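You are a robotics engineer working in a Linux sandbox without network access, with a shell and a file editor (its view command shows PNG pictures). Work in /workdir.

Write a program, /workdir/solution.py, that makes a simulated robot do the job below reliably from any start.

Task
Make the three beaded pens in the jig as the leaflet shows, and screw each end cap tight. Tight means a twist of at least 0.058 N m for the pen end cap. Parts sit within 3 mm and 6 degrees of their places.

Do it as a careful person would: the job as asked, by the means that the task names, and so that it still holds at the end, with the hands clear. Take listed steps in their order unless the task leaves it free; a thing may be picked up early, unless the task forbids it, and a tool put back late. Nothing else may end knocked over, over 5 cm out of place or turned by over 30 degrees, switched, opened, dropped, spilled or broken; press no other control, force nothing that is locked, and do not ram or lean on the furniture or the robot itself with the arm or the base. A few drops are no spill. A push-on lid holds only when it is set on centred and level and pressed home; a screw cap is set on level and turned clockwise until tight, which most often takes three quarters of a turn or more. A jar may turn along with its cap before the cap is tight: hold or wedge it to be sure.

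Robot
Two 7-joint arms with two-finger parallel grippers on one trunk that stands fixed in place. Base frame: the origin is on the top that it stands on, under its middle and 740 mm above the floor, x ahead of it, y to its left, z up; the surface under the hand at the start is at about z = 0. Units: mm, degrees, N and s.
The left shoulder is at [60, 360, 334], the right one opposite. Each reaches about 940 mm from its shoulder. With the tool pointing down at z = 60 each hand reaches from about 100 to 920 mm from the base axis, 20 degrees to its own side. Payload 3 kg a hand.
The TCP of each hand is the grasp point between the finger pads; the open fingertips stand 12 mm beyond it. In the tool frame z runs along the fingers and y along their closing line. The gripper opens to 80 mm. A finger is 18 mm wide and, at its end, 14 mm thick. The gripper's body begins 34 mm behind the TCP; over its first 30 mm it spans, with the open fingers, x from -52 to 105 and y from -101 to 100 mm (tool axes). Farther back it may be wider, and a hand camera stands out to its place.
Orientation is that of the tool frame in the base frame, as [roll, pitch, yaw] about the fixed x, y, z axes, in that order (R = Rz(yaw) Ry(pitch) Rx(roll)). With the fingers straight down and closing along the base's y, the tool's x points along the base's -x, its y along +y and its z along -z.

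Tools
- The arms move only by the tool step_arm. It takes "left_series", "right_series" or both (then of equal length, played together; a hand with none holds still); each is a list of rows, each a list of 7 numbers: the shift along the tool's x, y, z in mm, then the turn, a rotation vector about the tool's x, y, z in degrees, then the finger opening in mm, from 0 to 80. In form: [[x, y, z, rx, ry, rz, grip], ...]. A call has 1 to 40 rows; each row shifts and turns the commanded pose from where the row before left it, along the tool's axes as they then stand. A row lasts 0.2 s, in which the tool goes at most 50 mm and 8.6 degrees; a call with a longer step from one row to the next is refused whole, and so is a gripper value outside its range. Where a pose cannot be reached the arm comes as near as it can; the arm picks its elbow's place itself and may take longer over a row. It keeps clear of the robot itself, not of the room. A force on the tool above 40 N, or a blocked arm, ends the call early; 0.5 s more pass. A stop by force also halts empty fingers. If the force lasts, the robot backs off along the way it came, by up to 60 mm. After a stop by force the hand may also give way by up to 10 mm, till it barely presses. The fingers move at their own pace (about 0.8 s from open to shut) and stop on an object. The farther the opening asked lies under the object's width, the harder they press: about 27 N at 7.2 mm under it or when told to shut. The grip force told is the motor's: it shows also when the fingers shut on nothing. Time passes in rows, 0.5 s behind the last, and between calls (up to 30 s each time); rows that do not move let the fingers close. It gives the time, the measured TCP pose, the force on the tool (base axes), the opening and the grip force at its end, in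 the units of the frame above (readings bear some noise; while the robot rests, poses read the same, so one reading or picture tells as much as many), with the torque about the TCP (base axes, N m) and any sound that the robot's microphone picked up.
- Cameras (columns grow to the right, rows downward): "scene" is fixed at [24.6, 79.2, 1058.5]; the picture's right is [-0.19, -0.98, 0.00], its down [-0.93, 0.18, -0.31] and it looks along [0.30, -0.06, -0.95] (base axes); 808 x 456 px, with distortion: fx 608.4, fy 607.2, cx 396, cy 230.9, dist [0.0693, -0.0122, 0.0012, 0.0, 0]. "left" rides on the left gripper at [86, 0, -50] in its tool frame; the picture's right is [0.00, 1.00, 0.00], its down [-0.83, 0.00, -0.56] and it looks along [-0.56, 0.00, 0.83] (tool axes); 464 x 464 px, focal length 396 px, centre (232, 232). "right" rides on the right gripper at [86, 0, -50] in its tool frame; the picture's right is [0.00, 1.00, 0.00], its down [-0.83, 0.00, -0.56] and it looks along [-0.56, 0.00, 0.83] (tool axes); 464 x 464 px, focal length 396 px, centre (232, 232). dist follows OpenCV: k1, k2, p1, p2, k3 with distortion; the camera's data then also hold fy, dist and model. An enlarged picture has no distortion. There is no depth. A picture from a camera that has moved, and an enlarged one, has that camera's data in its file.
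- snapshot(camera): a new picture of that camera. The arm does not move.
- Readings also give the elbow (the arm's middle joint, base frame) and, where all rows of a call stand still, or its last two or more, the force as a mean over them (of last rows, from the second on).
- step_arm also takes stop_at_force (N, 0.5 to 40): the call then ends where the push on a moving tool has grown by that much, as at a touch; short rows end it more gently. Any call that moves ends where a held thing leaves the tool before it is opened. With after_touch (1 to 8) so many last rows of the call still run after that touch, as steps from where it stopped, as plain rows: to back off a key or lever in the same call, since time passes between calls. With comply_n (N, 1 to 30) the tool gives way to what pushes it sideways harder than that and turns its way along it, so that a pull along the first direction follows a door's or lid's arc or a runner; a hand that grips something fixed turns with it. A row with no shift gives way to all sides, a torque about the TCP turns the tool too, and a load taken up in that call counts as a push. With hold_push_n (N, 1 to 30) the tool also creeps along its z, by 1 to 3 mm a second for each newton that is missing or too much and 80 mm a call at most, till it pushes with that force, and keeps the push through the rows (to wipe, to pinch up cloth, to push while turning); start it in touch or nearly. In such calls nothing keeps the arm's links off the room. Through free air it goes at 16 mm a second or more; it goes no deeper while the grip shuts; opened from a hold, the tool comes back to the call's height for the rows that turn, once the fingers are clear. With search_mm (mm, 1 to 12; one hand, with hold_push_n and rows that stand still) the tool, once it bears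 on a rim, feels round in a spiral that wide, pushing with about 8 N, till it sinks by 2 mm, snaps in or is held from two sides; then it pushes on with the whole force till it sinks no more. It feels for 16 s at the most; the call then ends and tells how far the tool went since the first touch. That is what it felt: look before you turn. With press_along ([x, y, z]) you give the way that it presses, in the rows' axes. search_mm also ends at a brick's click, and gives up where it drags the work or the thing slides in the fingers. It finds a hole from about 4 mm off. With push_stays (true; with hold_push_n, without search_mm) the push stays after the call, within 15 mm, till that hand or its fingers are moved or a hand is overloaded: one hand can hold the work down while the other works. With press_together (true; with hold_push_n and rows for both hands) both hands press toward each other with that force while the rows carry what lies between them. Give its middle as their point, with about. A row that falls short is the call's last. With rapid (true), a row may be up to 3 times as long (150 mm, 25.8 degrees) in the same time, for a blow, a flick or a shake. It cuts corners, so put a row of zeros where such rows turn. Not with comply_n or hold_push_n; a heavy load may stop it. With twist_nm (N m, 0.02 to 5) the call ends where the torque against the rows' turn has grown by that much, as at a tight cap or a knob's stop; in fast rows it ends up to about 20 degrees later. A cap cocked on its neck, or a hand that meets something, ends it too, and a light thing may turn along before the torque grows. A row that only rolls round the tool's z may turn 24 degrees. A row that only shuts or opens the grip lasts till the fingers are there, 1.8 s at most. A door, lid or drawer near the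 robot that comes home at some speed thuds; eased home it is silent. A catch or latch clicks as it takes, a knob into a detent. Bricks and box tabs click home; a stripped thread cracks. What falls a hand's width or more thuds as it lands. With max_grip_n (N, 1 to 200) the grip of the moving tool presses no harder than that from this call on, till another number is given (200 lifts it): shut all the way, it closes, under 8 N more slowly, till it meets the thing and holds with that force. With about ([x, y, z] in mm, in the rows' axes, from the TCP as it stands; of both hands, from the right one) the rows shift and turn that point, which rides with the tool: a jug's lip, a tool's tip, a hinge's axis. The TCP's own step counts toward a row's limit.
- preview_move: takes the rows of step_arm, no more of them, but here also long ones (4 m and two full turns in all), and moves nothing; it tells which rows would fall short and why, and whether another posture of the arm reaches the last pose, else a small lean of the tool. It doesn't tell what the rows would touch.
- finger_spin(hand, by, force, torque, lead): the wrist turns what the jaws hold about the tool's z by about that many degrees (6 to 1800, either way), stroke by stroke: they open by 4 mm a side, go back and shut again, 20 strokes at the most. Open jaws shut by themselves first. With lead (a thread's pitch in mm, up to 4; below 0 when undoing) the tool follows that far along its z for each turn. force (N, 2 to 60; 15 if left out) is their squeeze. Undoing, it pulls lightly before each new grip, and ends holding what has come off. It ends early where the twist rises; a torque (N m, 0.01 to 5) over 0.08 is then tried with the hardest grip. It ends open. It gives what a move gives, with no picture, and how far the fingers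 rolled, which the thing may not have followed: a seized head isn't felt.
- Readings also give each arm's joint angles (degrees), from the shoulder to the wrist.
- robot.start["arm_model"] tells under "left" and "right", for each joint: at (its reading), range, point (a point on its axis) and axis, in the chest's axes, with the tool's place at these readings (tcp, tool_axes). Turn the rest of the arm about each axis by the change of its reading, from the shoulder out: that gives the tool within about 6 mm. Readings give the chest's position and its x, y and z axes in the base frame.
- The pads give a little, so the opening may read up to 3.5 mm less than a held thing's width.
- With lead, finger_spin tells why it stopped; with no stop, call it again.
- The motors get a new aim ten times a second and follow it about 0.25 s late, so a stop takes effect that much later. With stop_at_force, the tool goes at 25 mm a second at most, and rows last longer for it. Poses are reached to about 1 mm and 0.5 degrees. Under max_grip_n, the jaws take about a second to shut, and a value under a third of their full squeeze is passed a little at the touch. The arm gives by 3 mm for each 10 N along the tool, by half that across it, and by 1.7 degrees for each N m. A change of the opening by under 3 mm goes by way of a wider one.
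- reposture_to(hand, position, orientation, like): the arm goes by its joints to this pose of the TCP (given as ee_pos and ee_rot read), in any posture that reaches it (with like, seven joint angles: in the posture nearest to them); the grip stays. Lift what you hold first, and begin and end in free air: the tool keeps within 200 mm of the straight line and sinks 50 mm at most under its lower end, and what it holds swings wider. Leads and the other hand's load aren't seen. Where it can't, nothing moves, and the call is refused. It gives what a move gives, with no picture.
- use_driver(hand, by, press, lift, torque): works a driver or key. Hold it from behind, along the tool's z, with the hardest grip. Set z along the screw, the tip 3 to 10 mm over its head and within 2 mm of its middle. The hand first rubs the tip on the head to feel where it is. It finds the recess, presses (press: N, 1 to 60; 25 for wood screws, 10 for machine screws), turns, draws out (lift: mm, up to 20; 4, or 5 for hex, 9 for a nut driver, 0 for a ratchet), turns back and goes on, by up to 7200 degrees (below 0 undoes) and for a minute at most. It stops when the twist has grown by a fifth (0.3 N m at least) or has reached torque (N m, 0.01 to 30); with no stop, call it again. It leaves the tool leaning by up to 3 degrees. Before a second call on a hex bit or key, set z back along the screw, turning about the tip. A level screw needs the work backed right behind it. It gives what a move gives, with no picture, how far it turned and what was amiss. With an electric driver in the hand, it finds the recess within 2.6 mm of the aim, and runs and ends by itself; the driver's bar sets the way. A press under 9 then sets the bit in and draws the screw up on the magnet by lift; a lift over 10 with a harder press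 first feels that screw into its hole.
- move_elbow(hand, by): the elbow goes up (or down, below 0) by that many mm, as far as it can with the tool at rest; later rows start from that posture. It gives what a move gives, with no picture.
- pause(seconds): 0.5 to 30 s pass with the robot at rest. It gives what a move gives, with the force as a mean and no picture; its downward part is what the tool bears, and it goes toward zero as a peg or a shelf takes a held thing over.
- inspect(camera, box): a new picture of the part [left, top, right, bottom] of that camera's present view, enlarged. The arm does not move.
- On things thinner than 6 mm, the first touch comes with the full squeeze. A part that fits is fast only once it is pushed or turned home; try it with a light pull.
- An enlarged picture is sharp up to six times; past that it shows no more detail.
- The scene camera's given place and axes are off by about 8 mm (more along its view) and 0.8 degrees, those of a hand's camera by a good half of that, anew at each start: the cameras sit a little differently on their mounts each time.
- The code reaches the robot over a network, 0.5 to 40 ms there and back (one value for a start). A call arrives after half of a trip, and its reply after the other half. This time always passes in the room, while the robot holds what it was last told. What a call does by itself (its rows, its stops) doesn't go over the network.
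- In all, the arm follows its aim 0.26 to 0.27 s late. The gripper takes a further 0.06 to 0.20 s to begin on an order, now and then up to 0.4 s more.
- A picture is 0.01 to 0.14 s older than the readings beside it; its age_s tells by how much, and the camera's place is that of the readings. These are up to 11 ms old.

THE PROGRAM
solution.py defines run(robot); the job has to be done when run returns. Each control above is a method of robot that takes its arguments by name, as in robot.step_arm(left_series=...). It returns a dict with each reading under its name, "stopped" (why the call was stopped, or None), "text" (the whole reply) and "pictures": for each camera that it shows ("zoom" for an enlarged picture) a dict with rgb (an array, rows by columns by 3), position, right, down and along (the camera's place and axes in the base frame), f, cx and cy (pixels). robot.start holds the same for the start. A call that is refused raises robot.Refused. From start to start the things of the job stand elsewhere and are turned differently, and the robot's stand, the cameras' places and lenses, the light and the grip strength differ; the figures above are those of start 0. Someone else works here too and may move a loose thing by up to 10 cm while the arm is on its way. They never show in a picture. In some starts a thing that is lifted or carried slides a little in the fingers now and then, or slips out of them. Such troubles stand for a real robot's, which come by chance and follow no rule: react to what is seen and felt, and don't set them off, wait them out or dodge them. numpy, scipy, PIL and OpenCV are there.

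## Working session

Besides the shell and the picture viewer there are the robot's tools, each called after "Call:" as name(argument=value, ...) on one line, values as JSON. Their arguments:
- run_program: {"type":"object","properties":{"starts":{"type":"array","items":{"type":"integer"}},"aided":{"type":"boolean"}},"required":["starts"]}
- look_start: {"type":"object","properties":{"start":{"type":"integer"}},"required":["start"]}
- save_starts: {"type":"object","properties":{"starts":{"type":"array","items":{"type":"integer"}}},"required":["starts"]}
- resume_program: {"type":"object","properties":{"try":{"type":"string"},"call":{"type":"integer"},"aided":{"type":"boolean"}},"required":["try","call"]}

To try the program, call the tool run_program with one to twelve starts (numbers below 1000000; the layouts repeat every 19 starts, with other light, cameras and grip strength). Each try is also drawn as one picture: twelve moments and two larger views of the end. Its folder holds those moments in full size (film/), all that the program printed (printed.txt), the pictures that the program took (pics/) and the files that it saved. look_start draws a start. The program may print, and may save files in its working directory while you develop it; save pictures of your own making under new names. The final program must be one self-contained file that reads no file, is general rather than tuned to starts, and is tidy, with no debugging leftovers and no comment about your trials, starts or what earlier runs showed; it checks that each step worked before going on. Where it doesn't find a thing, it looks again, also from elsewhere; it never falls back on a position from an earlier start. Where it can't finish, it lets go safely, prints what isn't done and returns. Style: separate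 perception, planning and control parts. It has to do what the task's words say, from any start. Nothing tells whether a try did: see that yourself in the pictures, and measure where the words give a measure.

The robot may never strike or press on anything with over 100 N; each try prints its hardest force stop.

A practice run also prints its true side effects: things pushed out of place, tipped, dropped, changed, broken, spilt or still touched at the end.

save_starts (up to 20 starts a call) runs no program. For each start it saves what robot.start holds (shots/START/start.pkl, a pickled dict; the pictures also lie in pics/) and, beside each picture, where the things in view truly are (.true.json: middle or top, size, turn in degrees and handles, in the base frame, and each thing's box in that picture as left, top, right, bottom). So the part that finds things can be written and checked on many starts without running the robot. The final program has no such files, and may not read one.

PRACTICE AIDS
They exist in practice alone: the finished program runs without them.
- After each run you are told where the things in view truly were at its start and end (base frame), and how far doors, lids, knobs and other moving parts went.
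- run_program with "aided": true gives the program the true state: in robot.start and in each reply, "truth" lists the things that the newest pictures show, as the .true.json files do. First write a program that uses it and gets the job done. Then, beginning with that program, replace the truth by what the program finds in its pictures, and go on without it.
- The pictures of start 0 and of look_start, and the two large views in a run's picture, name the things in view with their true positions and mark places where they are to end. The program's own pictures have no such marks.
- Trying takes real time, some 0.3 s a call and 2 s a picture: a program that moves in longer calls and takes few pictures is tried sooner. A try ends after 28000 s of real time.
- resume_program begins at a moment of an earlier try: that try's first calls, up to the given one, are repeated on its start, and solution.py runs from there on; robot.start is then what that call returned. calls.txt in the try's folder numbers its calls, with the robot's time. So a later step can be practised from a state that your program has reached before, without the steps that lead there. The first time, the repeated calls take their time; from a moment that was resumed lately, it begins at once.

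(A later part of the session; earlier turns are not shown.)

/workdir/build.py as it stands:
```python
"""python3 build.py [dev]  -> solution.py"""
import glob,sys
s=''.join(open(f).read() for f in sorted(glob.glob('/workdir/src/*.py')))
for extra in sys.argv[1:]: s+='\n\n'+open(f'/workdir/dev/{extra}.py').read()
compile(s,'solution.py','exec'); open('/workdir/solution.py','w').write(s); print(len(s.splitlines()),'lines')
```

```bash
cd /workdir; for d in runs/038_start*; do echo "== $d: $(grep -v '^ *$' $d/printed.txt | cut -c1-200 | tr '\n' '|')"; done; for d in runs/038_start*; do echo "=== $d"; grep -E 'DROP|====|approach|pick|SETBACK|set_down|measure_part|STOP|END' $d/log.txt | awk '/DROP/{f=1} f' | grep -v 'STOP.*touch' | cut -c1-175; done | head -150
```

```text
== runs/038_start151: lantern bead True|brown wooden bead: no way to grip it was found|brown wooden bead: no way to grip it was found|brown wooden bead: no way to grip it was found|brown wooden bead: no way to grip it was found|brown wooden bead: no way to grip it was found|brown wooden bead: no way to grip it was found|brown wooden bead: no way to grip it was found|brown wooden bead: no way to grip it was found|brown wooden bead: no way to grip it was found|brown wooden bead: no way to grip it was found|brown wooden bead: no way to grip it was found|brown wooden bead: no way to grip it was found|wooden bead False|harness the fingers did not get it|daisy bead True|chrome end cap: no way to grip it was found|chrome end cap: no way to grip it was found|chrome end cap: no way to grip it was found|chrome end cap: no way to grip it was found|chrome end cap: no way to grip it was found|chrome end cap: no way to grip it was found|chrome end cap: no way to grip it was found|chrome end cap: no way to grip it was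 found|chrome end cap: no way to grip it was found|chrome end cap: no way to grip it was found|chrome end cap: no way to grip it was found|chrome end cap: no way to grip it was found|end cap False|
== runs/038_start152: lantern bead True|wooden bead True|daisy bead True|chrome end cap: no way to grip it was found|chrome end cap: no way to grip it was found|chrome end cap: no way to grip it was found|chrome end cap: no way to grip it was found|chrome end cap: no way to grip it was found|chrome end cap: no way to grip it was found|chrome end cap: no way to grip it was found|chrome end cap: no way to grip it was found|chrome end cap: no way to grip it was found|chrome end cap: no way to grip it was found|chrome end cap: no way to grip it was found|chrome end cap: no way to grip it was found|end cap False|
== runs/038_start153: lantern bead True|brown wooden bead: the fingers did not get it|wooden bead True|daisy bead True|chrome end cap: no way to grip it was found|chrome end cap: no way to grip it was found|chrome end cap: no way to grip it was found|chrome end cap: no way to grip it was found|chrome end cap: no way to grip it was found|chrome end cap: no way to grip it was found|chrome end cap: no way to grip it was found|chrome end cap: no way to grip it was found|chrome end cap: no way to grip it was found|chrome end cap: no way to grip it was found|chrome end cap: no way to grip it was found|chrome end cap: no way to grip it was found|end cap False|
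== runs/038_start155: lantern bead True|wooden bead True|daisy bead True|chrome end cap: no way to grip it was found|chrome end cap: no way to grip it was found|chrome end cap: no way to grip it was found|chrome end cap: no way to grip it was found|chrome end cap: no way to grip it was found|chrome end cap: no way to grip it was found|chrome end cap: no way to grip it was found|chrome end cap: no way to grip it was found|chrome end cap: no way to grip it was found|chrome end cap: no way to grip it was found|chrome end cap: no way to grip it was found|chrome end cap: no way to grip it was found|end cap False|
=== runs/038_start151
 271   386 DROP lantern bead pegs [348.4 224.3  48.9] yaw -0 tilt 45
 274   392 fit ======== gold lantern bead -> black  real 790 cpu 34
 297   423   #67 measure_part 0.7s 2v lantern bead [324.7 202.3  17.5] lean 88.9 yaw 7.8 sup 0.68 hsv [41.04999923706055, 0.7300000190734863, 0.7200000286102295] <gold lantern
 299   430   #68 measure_part 1.2s 3v lantern bead [324.7 202.4  17.3] lean 88.7 yaw 7.7 sup 0.68 hsv [42.540000915527344, 0.7099999785423279, 0.7400000095367432] <gold lanter
 300   440  approach -> right [324.8 202.7  23.9] yaw 80 tilt -12 cost 18.7 direct False at [ 1.7 -0.   6.4] q [ 38  40  24 116 -34  18   7]
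 315   455  pick -> width 20.1 of 20.9 F 21.2
 317   464   STOP right step_arm stopped in row 12 (right hand): the force on the tool changed by as much as was asked; the commanded pose now lies on the row's line, as far a
 320   469  set_down -> [200.8  61.9  55.7] yaw 90 tilt 50
 324   476   #71 measure_part 0.8s 2v lantern bead [199.1  52.1  10. ] lean 89.2 yaw 33.8 sup 0.69 hsv [43.560001373291016, 0.6899999976158142, 0.800000011920929] <gold lanter
 326   479   #72 measure_part 1.1s 3v lantern bead [199.   52.2   9.8] lean 89.4 yaw 33.8 sup 0.68 hsv [42.43000030517578, 0.6899999976158142, 0.7900000214576721] <gold lanter
 327   486  approach -> right [199.   52.2  14.3] yaw 124 tilt 0 cost 4.2 direct True at [0.  0.  4.5] q [ 32  25  31 145 -43  18 -21]
 343   503  pick -> width 18.9 of 19.3 F 20.4
 368   545   #80 measure_part 0.8s 2v wooden bead [330.5 238.4  19.2] lean 0.0 yaw -1.5 sup 0.82 hsv [21.760000228881836, 0.6299999952316284, 0.3199999928474426] <wooden barre
 369   550  approach -> right [330.5 238.4  22.3] yaw 75 tilt 0 cost 1.3 direct True at [0.  0.  3.1] q [ 38  48  30 100 -34  42  11]
 387   568  pick -> width 16.8 of 18.0 F 20.9
 388   572 DROP wooden bead pegs [393.9 384.7  48. ] yaw 90 tilt -32
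 391   577 fit ======== brown wooden bead -> teal  real 1141 cpu 52
 397   600   #83 measure_part 1.4s 2v None <green bead err [-28.2  17.6   0.3] yaw -95 tilt 0>
 399   604   #84 measure_part 1.4s 3v None <green bead err [-28.2  17.6   0.3] yaw -95 tilt 0>
 421   624   #86 measure_part 0.7s 2v wooden bead [395.4 394.   18.5] lean 0.0 yaw 0.9 sup 0.70 hsv [25.979999542236328, 0.7400000095367432, 0.25999999046325684] <wooden barre
 421   624 recover SETBACK <run_path>.Setback: no way to grip it was found
 427   633   #87 measure_part 0.7s 2v wooden bead [395.2 394.1  19.2] lean 0.0 yaw -1.0 sup 0.77 hsv [25.200000762939453, 0.7200000286102295, 0.27000001072883606] <wooden barr
 427   633 recover SETBACK <run_path>.Setback: no way to grip it was found
 433   641   #88 measure_part 0.7s 2v wooden bead [395.2 394.1  19. ] lean 0.0 yaw 0.2 sup 0.72 hsv [26.600000381469727, 0.699999988079071, 0.27000001072883606] <wooden barrel
 433   641 recover SETBACK <run_path>.Setback: no way to grip it was found
 439   651   #89 measure_part 0.7s 2v wooden bead [395.4 394.1  18.9] lean 0.0 yaw -3.1 sup 0.72 hsv [26.450000762939453, 0.7300000190734863, 0.25] <wooden barrel bead err [ 0
 439   651 recover SETBACK <run_path>.Setback: no way to grip it was found
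 445   659   #90 measure_part 0.7s 2v wooden bead [395.5 394.1  18.9] lean 0.0 yaw -2.1 sup 0.70 hsv [24.889999389648438, 0.7200000286102295, 0.25999999046325684] <wooden barr
 445   659 recover SETBACK <run_path>.Setback: no way to grip it was found
 451   668   #91 measure_part 0.7s 2v wooden bead [395.4 394.1  19. ] lean 0.0 yaw -4.4 sup 0.69 hsv [26.329999923706055, 0.7200000286102295, 0.27000001072883606] <wooden barr
 451   668 recover SETBACK <run_path>.Setback: no way to grip it was found
 457   678   #92 measure_part 0.6s 2v wooden bead [395.5 394.   18.5] lean 0.0 yaw -0.8 sup 0.65 hsv [25.809999465942383, 0.7300000190734863, 0.25] <wooden barrel bead err [ 0
 457   678 recover SETBACK <run_path>.Setback: no way to grip it was found
 463   686   #93 measure_part 0.6s 2v wooden bead [395.3 394.   18.9] lean 0.0 yaw -2.6 sup 0.71 hsv [24.520000457763672, 0.7200000286102295, 0.25] <wooden barrel bead err [ 0
 463   686 recover SETBACK <run_path>.Setback: no way to grip it was found
 469   694   #94 measure_part 0.6s 2v wooden bead [395.3 394.2  19.2] lean 0.0 yaw -3.6 sup 0.72 hsv [24.520000457763672, 0.7200000286102295, 0.25] <wooden barrel bead err [0.
 469   694 recover SETBACK <run_path>.Setback: no way to grip it was found
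 475   703   #95 measure_part 0.6s 2v wooden bead [395.4 394.1  19.1] lean 0.0 yaw 0.1 sup 0.65 hsv [25.260000228881836, 0.7300000190734863, 0.25999999046325684] <wooden barre
 475   703 recover SETBACK <run_path>.Setback: no way to grip it was found
 481   712   #96 measure_part 0.6s 2v wooden bead [395.4 394.2  19.2] lean 0.0 yaw -0.7 sup 0.71 hsv [26.25, 0.7300000190734863, 0.25999999046325684] <wooden barrel bead err [
 481   712 recover SETBACK <run_path>.Setback: no way to grip it was found
 487   721   #97 measure_part 0.6s 2v wooden bead [395.3 394.1  18.9] lean 0.0 yaw -3.3 sup 0.70 hsv [26.170000076293945, 0.7300000190734863, 0.25] <wooden barrel bead err [ 0
 487   721 recover SETBACK <run_path>.Setback: no way to grip it was found
 493   736   #98 measure_part 0.7s 2v daisy bead [425.4 112.7  10.5] lean 0.0 yaw 79.0 sup 0.66 hsv [36.0, 0.009999999776482582, 0.8100000023841858] <daisy bead err [ 0.4 -0.3
 494   746  approach -> left [425.9 113.   15.9] yaw -145 tilt 12 cost 14.8 direct False at [-1.7 -0.   5.1] q [ 38  20  -6 146 -43  13 -71]
 507   760 recover SETBACK <run_path>.Setback: the fingers did not get it
 509   764 fit ======== white daisy bead -> pink  real 1469 cpu 80
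 513   777   #101 measure_part 0.8s 2v daisy bead [432.4 117.4  12.2] lean 0.0 yaw 33.6 sup 0.56 hsv [7.5, 0.03999999910593033, 0.7599999904632568] <daisy bead err [-0.6 -0.6 
 514   788  approach -> left [433.4 118.1  16.3] yaw -146 tilt 16 cost 2.1 direct True at [-2.3  0.   3.6] q [ 40  20  -9 145 -54  14 -63]
 532   806  pick -> width 9.9 of 9.6 F 20.9
 555   841   #109 measure_part 0.8s 2v end cap [314.2 -79.3  15.3] lean 0.0 yaw -2.5 sup 0.71 hsv [33.189998626708984, 0.12999999523162842, 0.699999988079071] <end cap err [ 0
 556   847  approach -> left [314.2 -79.3  22.3] yaw -75 tilt 0 cost 0.5 direct True at [0. 0. 7.] q [ 47  25  12 135 -13  21  -6]
 567   858  pick -> width 12.6 of 12.7 F 19.1
 568   866 DROP end cap pegs [268.6 245.2  53.2] yaw 30 tilt 50
 571   871 fit ======== chrome end cap -> teal  real 1740 cpu 92
 575   882   #112 measure_part 0.7s 2v end cap [ 150.3 -124.6    7.5] lean 0.0 yaw 13.8 sup 0.66 hsv [27.270000457763672, 0.10999999940395355, 0.6200000047683716] <end cap err
 575   882 recover SETBACK <run_path>.Setback: no way to grip it was found
 582   906   #113 measure_part 0.7s 2v end cap [ 150.3 -124.5    7.4] lean 0.0 yaw -2.3 sup 0.71 hsv [39.130001068115234, 0.07999999821186066, 0.550000011920929] <end cap err 
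 582   906 recover SETBACK <run_path>.Setback: no way to grip it was found
 590   935   #114 measure_part 0.7s 2v end cap [ 150.3 -124.6    7.1] lean 0.0 yaw 3.2 sup 0.70 hsv [38.18000030517578, 0.07000000029802322, 0.6100000143051147] <end cap err [
 590   935 recover SETBACK <run_path>.Setback: no way to grip it was found
 598   963   #115 measure_part 1.1s 2v end cap [ 150.4 -124.6    7.3] lean 0.0 yaw 10.8 sup 0.69 hsv [38.18000030517578, 0.07000000029802322, 0.6600000262260437] <end cap err 
 598   963 recover SETBACK <run_path>.Setback: no way to grip it was found
 606   994   #116 measure_part 1.3s 2v end cap [ 173.6 -224.5    7.6] lean 0.0 yaw 0.6 sup 0.72 hsv [37.779998779296875, 0.09000000357627869, 0.5600000023841858] <end cap err 
 606   994 recover SETBACK <run_path>.Setback: no way to grip it was found
 614  1023   #117 measure_part 1.1s 2v end cap [ 150.4 -124.5    7.6] lean 0.0 yaw 4.8 sup 0.73 hsv [40.0, 0.05999999865889549, 0.6399999856948853] <end cap err [ 0.4 -0.5 -0.
 614  1023 recover SETBACK <run_path>.Setback: no way to grip it was found
 622  1054   #118 measure_part 1.3s 2v end cap [ 173.5 -224.7    7.3] lean 0.0 yaw -2.0 sup 0.72 hsv [26.670000076293945, 0.10999999940395355, 0.6499999761581421] <end cap err
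 622  1054 recover SETBACK <run_path>.Setback: no way to grip it was found
 630  1085   #119 measure_part 1.4s 2v end cap [ 173.5 -224.5    7.5] lean 0.0 yaw -1.1 sup 0.71 hsv [32.310001373291016, 0.12999999523162842, 0.6000000238418579] <end cap err
 630  1085 recover SETBACK <run_path>.Setback: no way to grip it was found
 638  1115   #120 measure_part 0.8s 2v end cap [ 150.4 -124.5    7.6] lean 0.0 yaw 1.2 sup 0.74 hsv [37.13999938964844, 0.07000000029802322, 0.6299999952316284] <end cap err [
 638  1115 recover SETBACK <run_path>.Setback: no way to grip it was found
 646  1144   #121 measure_part 1.3s 2v end cap [ 150.3 -124.6    7.3] lean 0.0 yaw 8.1 sup 0.72 hsv [27.43000030517578, 0.10000000149011612, 0.6700000166893005] <end cap err [
 646  1144 recover SETBACK <run_path>.Setback: no way to grip it was found
 654  1173   #122 measure_part 1.3s 2v end cap [ 150.3 -124.6    7.4] lean 0.0 yaw -2.4 sup 0.71 hsv [28.1200008392334, 0.10000000149011612, 0.6399999856948853] <end cap err [
 654  1173 recover SETBACK <run_path>.Setback: no way to grip it was found
 662  1202   #123 measure_part 0.8s 2v end cap [ 150.4 -124.5    7.4] lean 0.0 yaw 0.2 sup 0.73 hsv [39.130001068115234, 0.07000000029802322, 0.6299999952316284] <end cap err 
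 662  1202 recover SETBACK <run_path>.Setback: no way to grip it was found
 666  1218 END real 2322 cpu 112
=== runs/038_start152
 279   413 DROP lantern bead pegs [293.6 244.2  46.1] yaw -180 tilt -24
 282   417 fit ======== gold lantern bead -> black  real 805 cpu 32
 305   450   #67 measure_part 0.8s 2v lantern bead [332.9 219.9  18.3] lean 89.8 yaw -61.5 sup 0.75 hsv [39.34000015258789, 0.7400000095367432, 0.6399999856948853] <gold lante
 307   455   #68 measure_part 1.0s 3v lantern bead [333.  220.   18.1] lean 89.9 yaw -61.4 sup 0.71 hsv [41.79999923706055, 0.7200000286102295, 0.6600000262260437] <gold lante
 308   462  approach -> right [332.6 219.6  24.3] yaw 230 tilt -16 cost 20.0 direct False at [ 2.3 -0.   5.8] q [  23   64   53   88  -46   70 -142]
 326   481  pick -> width 20.0 of 21.0 F 21.4
 331   497  set_down -> [201.1  77.1  57.6] yaw 30 tilt 35
 335   504   #71 measure_part 0.8s 2v lantern bead [197.   76.2  10.7] lean 53.5 yaw 24.0 sup 0.71 hsv [40.869998931884766, 0.699999988079071, 0.7099999785423279] <gold lanter
 337   509   #72 measure_part 1.1s 3v lantern bead [197.1  76.2  10.6] lean 53.5 yaw 21.4 sup 0.72 hsv [43.459999084472656, 0.6899999976158142, 0.7200000286102295] <gold lante
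 338   514  approach -> right [197.1  76.2  14.3] yaw 167 tilt 0 cost 2.6 direct True at [0.  0.  3.7] q [ 28  29  36 141 -48  22 -59]
 356   532  pick -> width 19.2 of 19.3 F 19.2
 380   584   #79 measure_part 0.7s 2v wooden bead [194.7  -7.7  11.3] lean 0.0 yaw 0.9 sup 0.80 hsv [24.520000457763672, 0.7400000095367432, 0.25] <wooden barrel bead err [-0.
 381   588  approach -> right [194.7  -7.7  14.3] yaw 120 tilt 0 cost 0.9 direct True at [0. 0. 3.] q [ 20  21  37 154 -56  15 -10]
 399   606  pick -> width 16.3 of 17.9 F 18.7
 400   612 DROP wooden bead jig [301.2  78.4  33.1] yaw 150 tilt 50
 403   617 fit ======== brown wooden bead -> teal  real 1169 cpu 49
 425   646   #83 measure_part 0.9s 2v wooden bead [280.7  62.2   8.9] lean 92.1 yaw 20.6 sup 0.70 hsv [22.420000076293945, 0.5199999809265137, 0.3400000035762787] <wooden barr
 427   651   #84 measure_part 1.3s 3v wooden bead [280.6  62.3   8.6] lean 92.8 yaw 20.1 sup 0.69 hsv [23.479999542236328, 0.5199999809265137, 0.3499999940395355] <wooden barr
 428   663  approach -> right [277.8  62.6  14.9] yaw -5 tilt -4 cost 24.0 direct False at [-2.4  0.   6.5] q [ 65  23  -2 142 -10  14  77]
 446   681  pick -> width 24.6 of 25.8 F 19.9
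 450   694  set_down -> [197.5 -12.9  57.7] yaw 90 tilt 50
 454   702   #87 measure_part 0.8s 2v wooden bead [196.1 -16.2   9.3] lean 93.4 yaw -87.7 sup 0.72 hsv [23.329999923706055, 0.44999998807907104, 0.38999998569488525] <wooden b
 456   706   #88 measure_part 1.2s 3v wooden bead [196.1 -16.2   9.2] lean 86.5 yaw -69.5 sup 0.74 hsv [23.270000457763672, 0.44999998807907104, 0.4300000071525574] <wooden ba
 457   712  approach -> right [196.1 -16.2  14.3] yaw 193 tilt 0 cost 4.7 direct True at [0.  0.  5.1] q [  69   14    0  160    2    6 -126]
 473   728  pick -> width 15.7 of 18.0 F 17.9
 497   776   #95 measure_part 0.7s 2v daisy bead [447.  334.2  10.6] lean 0.0 yaw 24.5 sup 0.70 hsv [192.0, 0.05999999865889549, 0.7799999713897705] <daisy bead err [-0.   1.2
 498   782  approach -> left [447.  334.2  21.7] yaw 24 tilt 0 cost 1.9 direct True at [ 0.   0.  11.1] q [-24  16  21 155 -31  12  51]
 512   796  pick -> width 9.8 of 9.6 F 19.6
 513   801 DROP daisy bead pegs [341.4 368.6  37.7] yaw 60 tilt 50
 516   806 fit ======== white daisy bead -> pink  real 1561 cpu 78
 538   828   #100 measure_part 0.6s 2v daisy bead [342.4 365.7  18.8] lean 89.0 yaw 88.1 sup 0.70 hsv [192.41000366210938, 0.07000000029802322, 0.8199999928474426] <daisy bead
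 540   832   #101 measure_part 1.0s 3v daisy bead [342.4 365.9  19.1] lean 89.2 yaw 86.4 sup 0.65 hsv [193.85000610351562, 0.05999999865889549, 0.7900000214576721] <daisy bead
 541   839  approach -> left [341.6 364.6  25.2] yaw -123 tilt -32 cost 17.2 direct False at [4.6 0.  4.3] q [ -24   10   14  160   34   39 -164]
 554   852  pick -> width 10.0 of 9.8 F 20.1
 558   865  set_down -> [199.7  25.   55.4] yaw -90 tilt 50
 564   888   #105 measure_part 0.6s 2v daisy bead [198.3  28.6  11.1] lean 0.0 yaw 89.9 sup 0.70 hsv [120.0, 0.009999999776482582, 0.6899999976158142] <daisy bead err [-0.7  1
 565   892  approach -> left [198.3  28.6  14.3] yaw -90 tilt 0 cost 1.0 direct True at [0.  0.  3.2] q [ 22  20  32 156 -57  12  19]
 579   907  pick -> width 9.7 of 9.6 F 19.5
 603   956   #113 measure_part 0.8s 2v end cap [ 204.2 -111.1    7.5] lean 0.0 yaw 0.2 sup 0.75 hsv [41.7400016784668, 0.10999999940395355, 0.4300000071525574] <end cap err [-
 604   960  approach -> left [ 204.2 -111.1   14.3] yaw -120 tilt 0 cost 0.4 direct True at [0.  0.  6.8] q [-68 -32 147 134  44  25 -78]
 622   978  pick -> width 12.5 of 12.7 F 17.2
 623   985 DROP end cap pegs [328.7 281.2  45.8] yaw -60 tilt 50
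 626   990 fit ======== chrome end cap -> teal  real 1996 cpu 94
 631  1009   #116 measure_part 1.2s 2v end cap [259.5   2.9   8.2] lean 0.0 yaw -4.5 sup 0.74 hsv [39.18000030517578, 0.17000000178813934, 0.5699999928474426] <end cap err [-0
 631  1009 recover SETBACK <run_path>.Setback: no way to grip it was found
 637  1022   #117 measure_part 0.8s 2v end cap [259.7   2.7   8.1] lean 0.0 yaw -3.3 sup 0.75 hsv [36.470001220703125, 0.18000000715255737, 0.5699999928474426] <end cap err [-
 637  1022 recover SETBACK <run_path>.Setback: no way to grip it was found
 643  1035   #118 measure_part 0.8s 2v end cap [259.8   2.9   8.2] lean 0.0 yaw -9.0 sup 0.75 hsv [39.54999923706055, 0.15000000596046448, 0.5600000023841858] <end cap err [-0
 643  1035 recover SETBACK <run_path>.Setback: no way to grip it was found
 649  1048   #119 measure_part 0.8s 2v end cap [259.7   2.7   8.1] lean 0.0 yaw -1.5 sup 0.72 hsv [49.09000015258789, 0.1599999964237213, 0.5400000214576721] <end cap err [-0.
 649  1048 recover SETBACK <run_path>.Setback: no way to grip it was found
 655  1061   #120 measure_part 1.4s 2v end cap [ 459.8 -443.1    7.5] lean 0.0 yaw -3.0 sup 0.77 hsv [36.0, 0.20000000298023224, 0.38999998569488525] <end cap err [-0.2  0.9 -
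 655  1061 recover SETBACK <run_path>.Setback: no way to grip it was found
 661  1078   #121 measure_part 0.8s 2v end cap [259.7   2.7   8. ] lean 0.0 yaw 4.8 sup 0.69 hsv [33.81999969482422, 0.1899999976158142, 0.5600000023841858] <end cap err [-0.3
 661  1078 recover SETBACK <run_path>.Setback: no way to grip it was found
 667  1091   #122 measure_part 0.8s 2v end cap [259.6   2.7   7.7] lean 0.0 yaw 0.7 sup 0.74 hsv [42.0, 0.18000000715255737, 0.5600000023841858] <end cap err [-0.4  0.7 -0.3] 
 667  1091 recover SETBACK <run_path>.Setback: no way to grip it was found
 673  1102   #123 measure_part 1.3s 2v end cap [259.7   2.7   8.2] lean 0.0 yaw 4.1 sup 0.77 hsv [40.0, 0.17000000178813934, 0.550000011920929] <end cap err [-0.3  0.7  0.2] y
 673  1102 recover SETBACK <run_path>.Setback: no way to grip it was found
 679  1114   #124 measure_part 1.5s 2v end cap [ 459.6 -443.1    8.3] lean 0.0 yaw -5.5 sup 0.69 hsv [33.0, 0.20000000298023224, 0.4000000059604645] <end cap err [-0.4  0.9  0
 679  1114 recover SETBACK <run_path>.Setback: no way to grip it was found
 685  1131   #125 measure_part 0.8s 2v end cap [259.8   2.9   7.7] lean 0.0 yaw -3.9 sup 0.75 hsv [42.58000183105469, 0.12999999523162842, 0.4699999988079071] <end cap err [-0
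 685  1131 recover SETBACK <run_path>.Setback: no way to grip it was found
 691  1142   #126 measure_part 0.8s 2v end cap [259.8   2.7   7.6] lean 0.0 yaw -0.8 sup 0.77 hsv [46.290000915527344, 0.12999999523162842, 0.5199999809265137] <end cap err [-
 691  1142 recover SETBACK <run_path>.Setback: no way to grip it was found
 697  1155   #127 measure_part 0.8s 2v end cap [259.8   2.8   7.9] lean 0.0 yaw 0.4 sup 0.76 hsv [41.13999938964844, 0.12999999523162842, 0.5400000214576721] <end cap err [-0.
 697  1155 recover SETBACK <run_path>.Setback: no way to grip it was found
 700  1167 END real 2310 cpu 113
```

```bash
cd /workdir && for d in runs/038_start153 runs/038_start155; do echo "=== $d"; grep -E 'DROP|====|approach|pick|SETBACK|set_down|measure_part' $d/log.txt | awk '/DROP/{f=1} f' | awk '/DROP end cap/{g++} g&&n++>3{exit} 1' | sed 's/ hsv.*//; s/ q \[.*//' | cut -c1-130; done; python3 build.py; md5sum solution.py; diff -r src src_037; python3 -m pyflakes solution.py 2>&1 | head
```

```text
=== runs/038_start153
 275   388 DROP lantern bead pegs [285.6 419.8  32.9] yaw -0 tilt 50
 278   392 fit ======== gold lantern bead -> black  real 784 cpu 32
 302   421   #67 measure_part 0.7s 2v round bead [219.  175.2   7.6] lean 0.0 yaw 7.8 sup 0.71
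 308   444   #68 measure_part 0.8s 2v lantern bead [284.4 415.2  17.7] lean 53.7 yaw 33.3 sup 0.69
 310   448   #69 measure_part 1.1s 3v lantern bead [284.4 415.1  18. ] lean 54.1 yaw 31.2 sup 0.64
 314   461   #70 measure_part 0.8s 2v lantern bead [284.4 415.   17.9] lean 55.0 yaw 31.6 sup 0.68
 316   467   #71 measure_part 1.1s 3v lantern bead [284.4 415.   18. ] lean 55.0 yaw 31.4 sup 0.67
 317   475  approach -> left [283.7 415.2  25.1] yaw -10 tilt 28 cost 17.3 direct False at [-4.  -0.   5.9]
 335   493  pick -> width 19.3 of 20.4 F 24.4
 339   506  set_down -> [200.9 -40.5  55.3] yaw -90 tilt -24
 343   512   #74 measure_part 0.8s 2v lantern bead [200.3 -44.9  10.6] lean 0.0 yaw 23.0 sup 0.70
 344   517  approach -> left [200.3 -44.9  14.3] yaw -134 tilt 0 cost 0.6 direct True at [0.  0.  3.7]
 358   531  pick -> width 19.0 of 19.3 F 23.7
 381   565   #81 measure_part 0.8s 2v wooden bead [413.7   4.1  11. ] lean 0.0 yaw -2.6 sup 0.72
 382   569  approach -> left [413.7   4.1  14.3] yaw -144 tilt 0 cost 0.3 direct True at [0.  0.  3.3]
 397   584  pick -> width 16.7 of 17.9 F 23.9
 398   590 DROP wooden bead pegs [382.7 381.8  47.8] yaw -60 tilt 50
 401   595 fit ======== brown wooden bead -> teal  real 1162 cpu 51
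 423   616   #85 measure_part 0.9s 2v wooden bead [379.5 391.1  15.9] lean 93.3 yaw 50.3 sup 0.83
 425   620   #86 measure_part 1.2s 3v wooden bead [379.5 391.2  16.1] lean 93.4 yaw 49.6 sup 0.81
 426   628  approach -> left [379.6 391.1  22.9] yaw -70 tilt -4 cost 20.0 direct False at [ 0.6 -0.   6.8]
 435   638 recover SETBACK <run_path>.Setback: the fingers did not get it
 442   660   #88 measure_part 1.0s 2v wooden bead [378.3 395.5  16.1] lean 86.6 yaw 18.6 sup 0.83
 444   665   #89 measure_part 1.4s 3v wooden bead [378.3 395.4  16.1] lean 86.3 yaw 18.4 sup 0.82
 445   671  approach -> left [379.1 392.7  23.3] yaw -75 tilt 12 cost 7.3 direct True at [1.3 0.  7.7]
 463   689  pick -> width 15.7 of 18.0 F 23.7
 488   743   #96 measure_part 0.7s 2v daisy bead [341.7 268.4  18.2] lean 0.0 yaw 6.4 sup 0.69
 489   748  approach -> left [341.3 272.   23.9] yaw -84 tilt 12 cost 4.5 direct True at [-4.7 -0.   4.8]
 504   764  pick -> width 21.5 of 22.7 F 23.7
 505   771 DROP daisy bead jig [282.6  97.7  29.9] yaw -0 tilt -24
 508   776 fit ======== white daisy bead -> pink  real 1520 cpu 71
 513   795   #100 measure_part 0.7s 2v None <purple bead err [ 54.8 -38.7  11. ] yaw -88 tilt 0>
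 515   799   #101 measure_part 1.1s 3v None <purple bead err [ 54.8 -38.7  11. ] yaw -88 tilt 0>
 538   832   #103 measure_part 0.7s 2v daisy bead [234.7 109.    5. ] lean 89.3 yaw 58.0 sup 0.60
 540   837   #104 measure_part 1.2s 3v daisy bead [234.7 109.    4.9] lean 90.2 yaw 58.1 sup 0.62
 541   842  approach -> right [233.5 109.7  16.3] yaw 148 tilt 24 cost 5.5 direct True at [-3.4  0.  11. ]
 556   857  pick -> width 21.6 of 22.7 F 24.4
 581   912   #112 measure_part 0.7s 2v end cap [241.7 -81.1  15.8] lean 0.0 yaw -3.1 sup 0.66
 582   916  approach -> left [241.7 -81.1  22.3] yaw -120 tilt 0 cost 0.4 direct True at [0.  0.  6.5]
 598   932  pick -> width 11.8 of 12.7 F 23.9
 599   939 DROP end cap pegs [395.3 239.8  48.4] yaw -30 tilt 35
 602   944 fit ======== chrome end cap -> teal  real 1888 cpu 83
 609   967   #115 measure_part 0.9s 2v end cap [ 301.4 -325.4    7.4] lean 0.0 yaw -7.4 sup 0.70
 609   967 recover SETBACK <run_path>.Setback: no way to grip it was found
=== runs/038_start155
 309   437 DROP lantern bead jig [328.2  58.4  33.2] yaw 120 tilt 24
 312   442 fit ======== gold lantern bead -> black  real 861 cpu 35
 334   464   #76 measure_part 0.8s 2v lantern bead [266.9  75.7  10.5] lean 53.9 yaw 2.0 sup 0.69
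 336   469   #77 measure_part 1.2s 3v lantern bead [267.   75.7  10.5] lean 53.5 yaw 29.1 sup 0.72
 337   476  approach -> right [267.   75.7  14.3] yaw 105 tilt 0 cost 2.4 direct True at [0.  0.  3.8]
 351   490  pick -> width 19.1 of 19.3 F 23.2
 375   536   #84 measure_part 0.8s 2v wooden bead [ 212.6 -121.7   11.3] lean 0.0 yaw 2.7 sup 0.74
 376   540  approach -> left [ 212.6 -121.7   14.3] yaw -120 tilt 0 cost 0.3 direct True at [0. 0. 3.]
 389   554  pick -> width 17.1 of 18.0 F 23.8
 390   560 DROP wooden bead jig [328.7  35.8  45.5] yaw -180 tilt 50
 393   565 fit ======== brown wooden bead -> teal  real 1104 cpu 45
 417   597   #88 measure_part 0.9s 2v wooden bead [285.9  31.7   9. ] lean 94.1 yaw 150.8 sup 0.67
 419   603   #89 measure_part 1.4s 3v wooden bead [286.2  31.9   8.5] lean 93.9 yaw -166.0 sup 0.65
 420   613  approach -> right [286.2  31.9  14.3] yaw 2 tilt 0 cost 4.4 direct True at [0.  0.  5.8]
 438   630  pick -> width 15.8 of 18.0 F 24.3
 461   669   #96 measure_part 0.7s 2v daisy bead [334.9 245.7  19.1] lean 0.0 yaw 81.4 sup 0.71
 462   675  approach -> right [334.9 245.7  22.3] yaw 171 tilt 0 cost 1.9 direct True at [0.  0.  3.2]
 480   692  pick -> width 21.1 of 22.7 F 24.2
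 481   701 DROP daisy bead pegs [244.2 254.2  46.3] yaw 0 tilt 50
 484   706 fit ======== white daisy bead -> pink  real 1352 cpu 55
 506   726   #101 measure_part 0.7s 2v daisy bead [252.7 254.6  12.8] lean 89.7 yaw 89.8 sup 0.67
 508   730   #102 measure_part 0.9s 3v daisy bead [252.6 254.5  13. ] lean 89.7 yaw 89.6 sup 0.64
 509   736  approach -> right [254.4 254.7  24.6] yaw 185 tilt -32 cost 18.4 direct False at [ 4.6  0.  10.9]
 527   754  pick -> width 21.8 of 22.7 F 24.0
 531   766  set_down -> [198.4  25.4  56.5] yaw 90 tilt 45
 535   772   #106 measure_part 0.9s 2v daisy bead [199.2  17.4  11.2] lean 0.0 yaw -0.1 sup 0.71
 536   776  approach -> right [199.2  17.4  14.3] yaw 180 tilt 0 cost 0.8 direct True at [0.  0.  3.1]
 550   790  pick -> width 9.9 of 9.6 F 24.4
 570   832   #114 measure_part 1.2s 2v end cap [ 229.7 -155.6    7.5] lean 0.0 yaw 1.0 sup 0.73
 571   836  approach -> left [ 229.7 -155.6   14.3] yaw -105 tilt 0 cost 0.7 direct True at [0.  0.  6.8]
 585   850  pick -> width 12.3 of 12.7 F 24.3
 586   855 DROP end cap pegs [223.2 133.3  50.6] yaw -90 tilt 50
 589   860 fit ======== chrome end cap -> teal  real 1718 cpu 70
 594   879   #117 measure_part 0.7s 2v end cap [ 104.3 -226.4    7.1] lean 0.0 yaw -0.4 sup 0.68
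 594   879 recover SETBACK <run_path>.Setback: no way to grip it was found
2587 lines
5ef083e94738d9ecae4e3b78f8f498dd  solution.py
diff -r src/c_plan.py src_037/c_plan.py
137,138c137
< COARSE = (15.0, TILTS, False)                       # searches for a grasp: the step of the yaws, the tilts,
< FINE = (5.0, range(-32, 51, 4), True)               # and whether any yaw will do to move a part aside
---
> COARSE, FINE = (15.0, TILTS), (5.0, range(-32, 51, 4))                  # the step of the yaws, and the tilts, to try
222c221
< def closings(part, step, any_yaw):
---
> def closings(part, step):
224,228c223,229
<     kind = part.kind
<     lines = [sign * part.R @ heading(flat) for flat in kind.flats for sign in (1, -1)]
<     lines = [(line, unit(line * [1, 1, 0])) for line in lines if abs(line[2]) < 0.55]
<     found = [(bearing(line) - 90, turn_onto(line, level), 0.1 * angle_between(line, level)) for line, level in lines]
<     for yaw in np.append(np.arange(-180.0, 180.0, step), wrap(bearing(part.axis) + np.array([0, 180]))):
---
>     kind, grid = part.kind, np.arange(-180.0, 180.0, step)
>     if kind.flats:
>         lines = [sign * part.R @ heading(flat) for flat in kind.flats for sign in (1, -1)]
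>         lines = [(line, unit(line * [1, 1, 0])) for line in lines if abs(line[2]) < 0.55]
>         return [(bearing(line) - 90, turn_onto(line, level), 0.1 * angle_between(line, level)) for line, level in lines]
>     found = []
>     for yaw in np.append(grid, wrap(bearing(part.axis) + np.array([0, 180]))):
231c232
<         if kind is ROUND or askew > 85 and kind in (WOODEN, CAP):
---
>         if kind is ROUND or askew > 85 and kind is not BARREL:
233c234
<         elif askew < 16 and not kind.flats:
---
>         elif askew < 16:
235,236d235
<         elif any_yaw and kind is not BARREL:
<             found.append((yaw, np.eye(3), 90.0))
281c280
< def grasps(scene, kinematics, part, yaw_step, tilts, any_yaw):
---
> def grasps(scene, kinematics, part, yaw_step, tilts):
286c285
<         for yaw, squaring, askew in closings(part, yaw_step, any_yaw):
---
>         for yaw, squaring, askew in closings(part, yaw_step):
python3.13: No module named pyflakes
```

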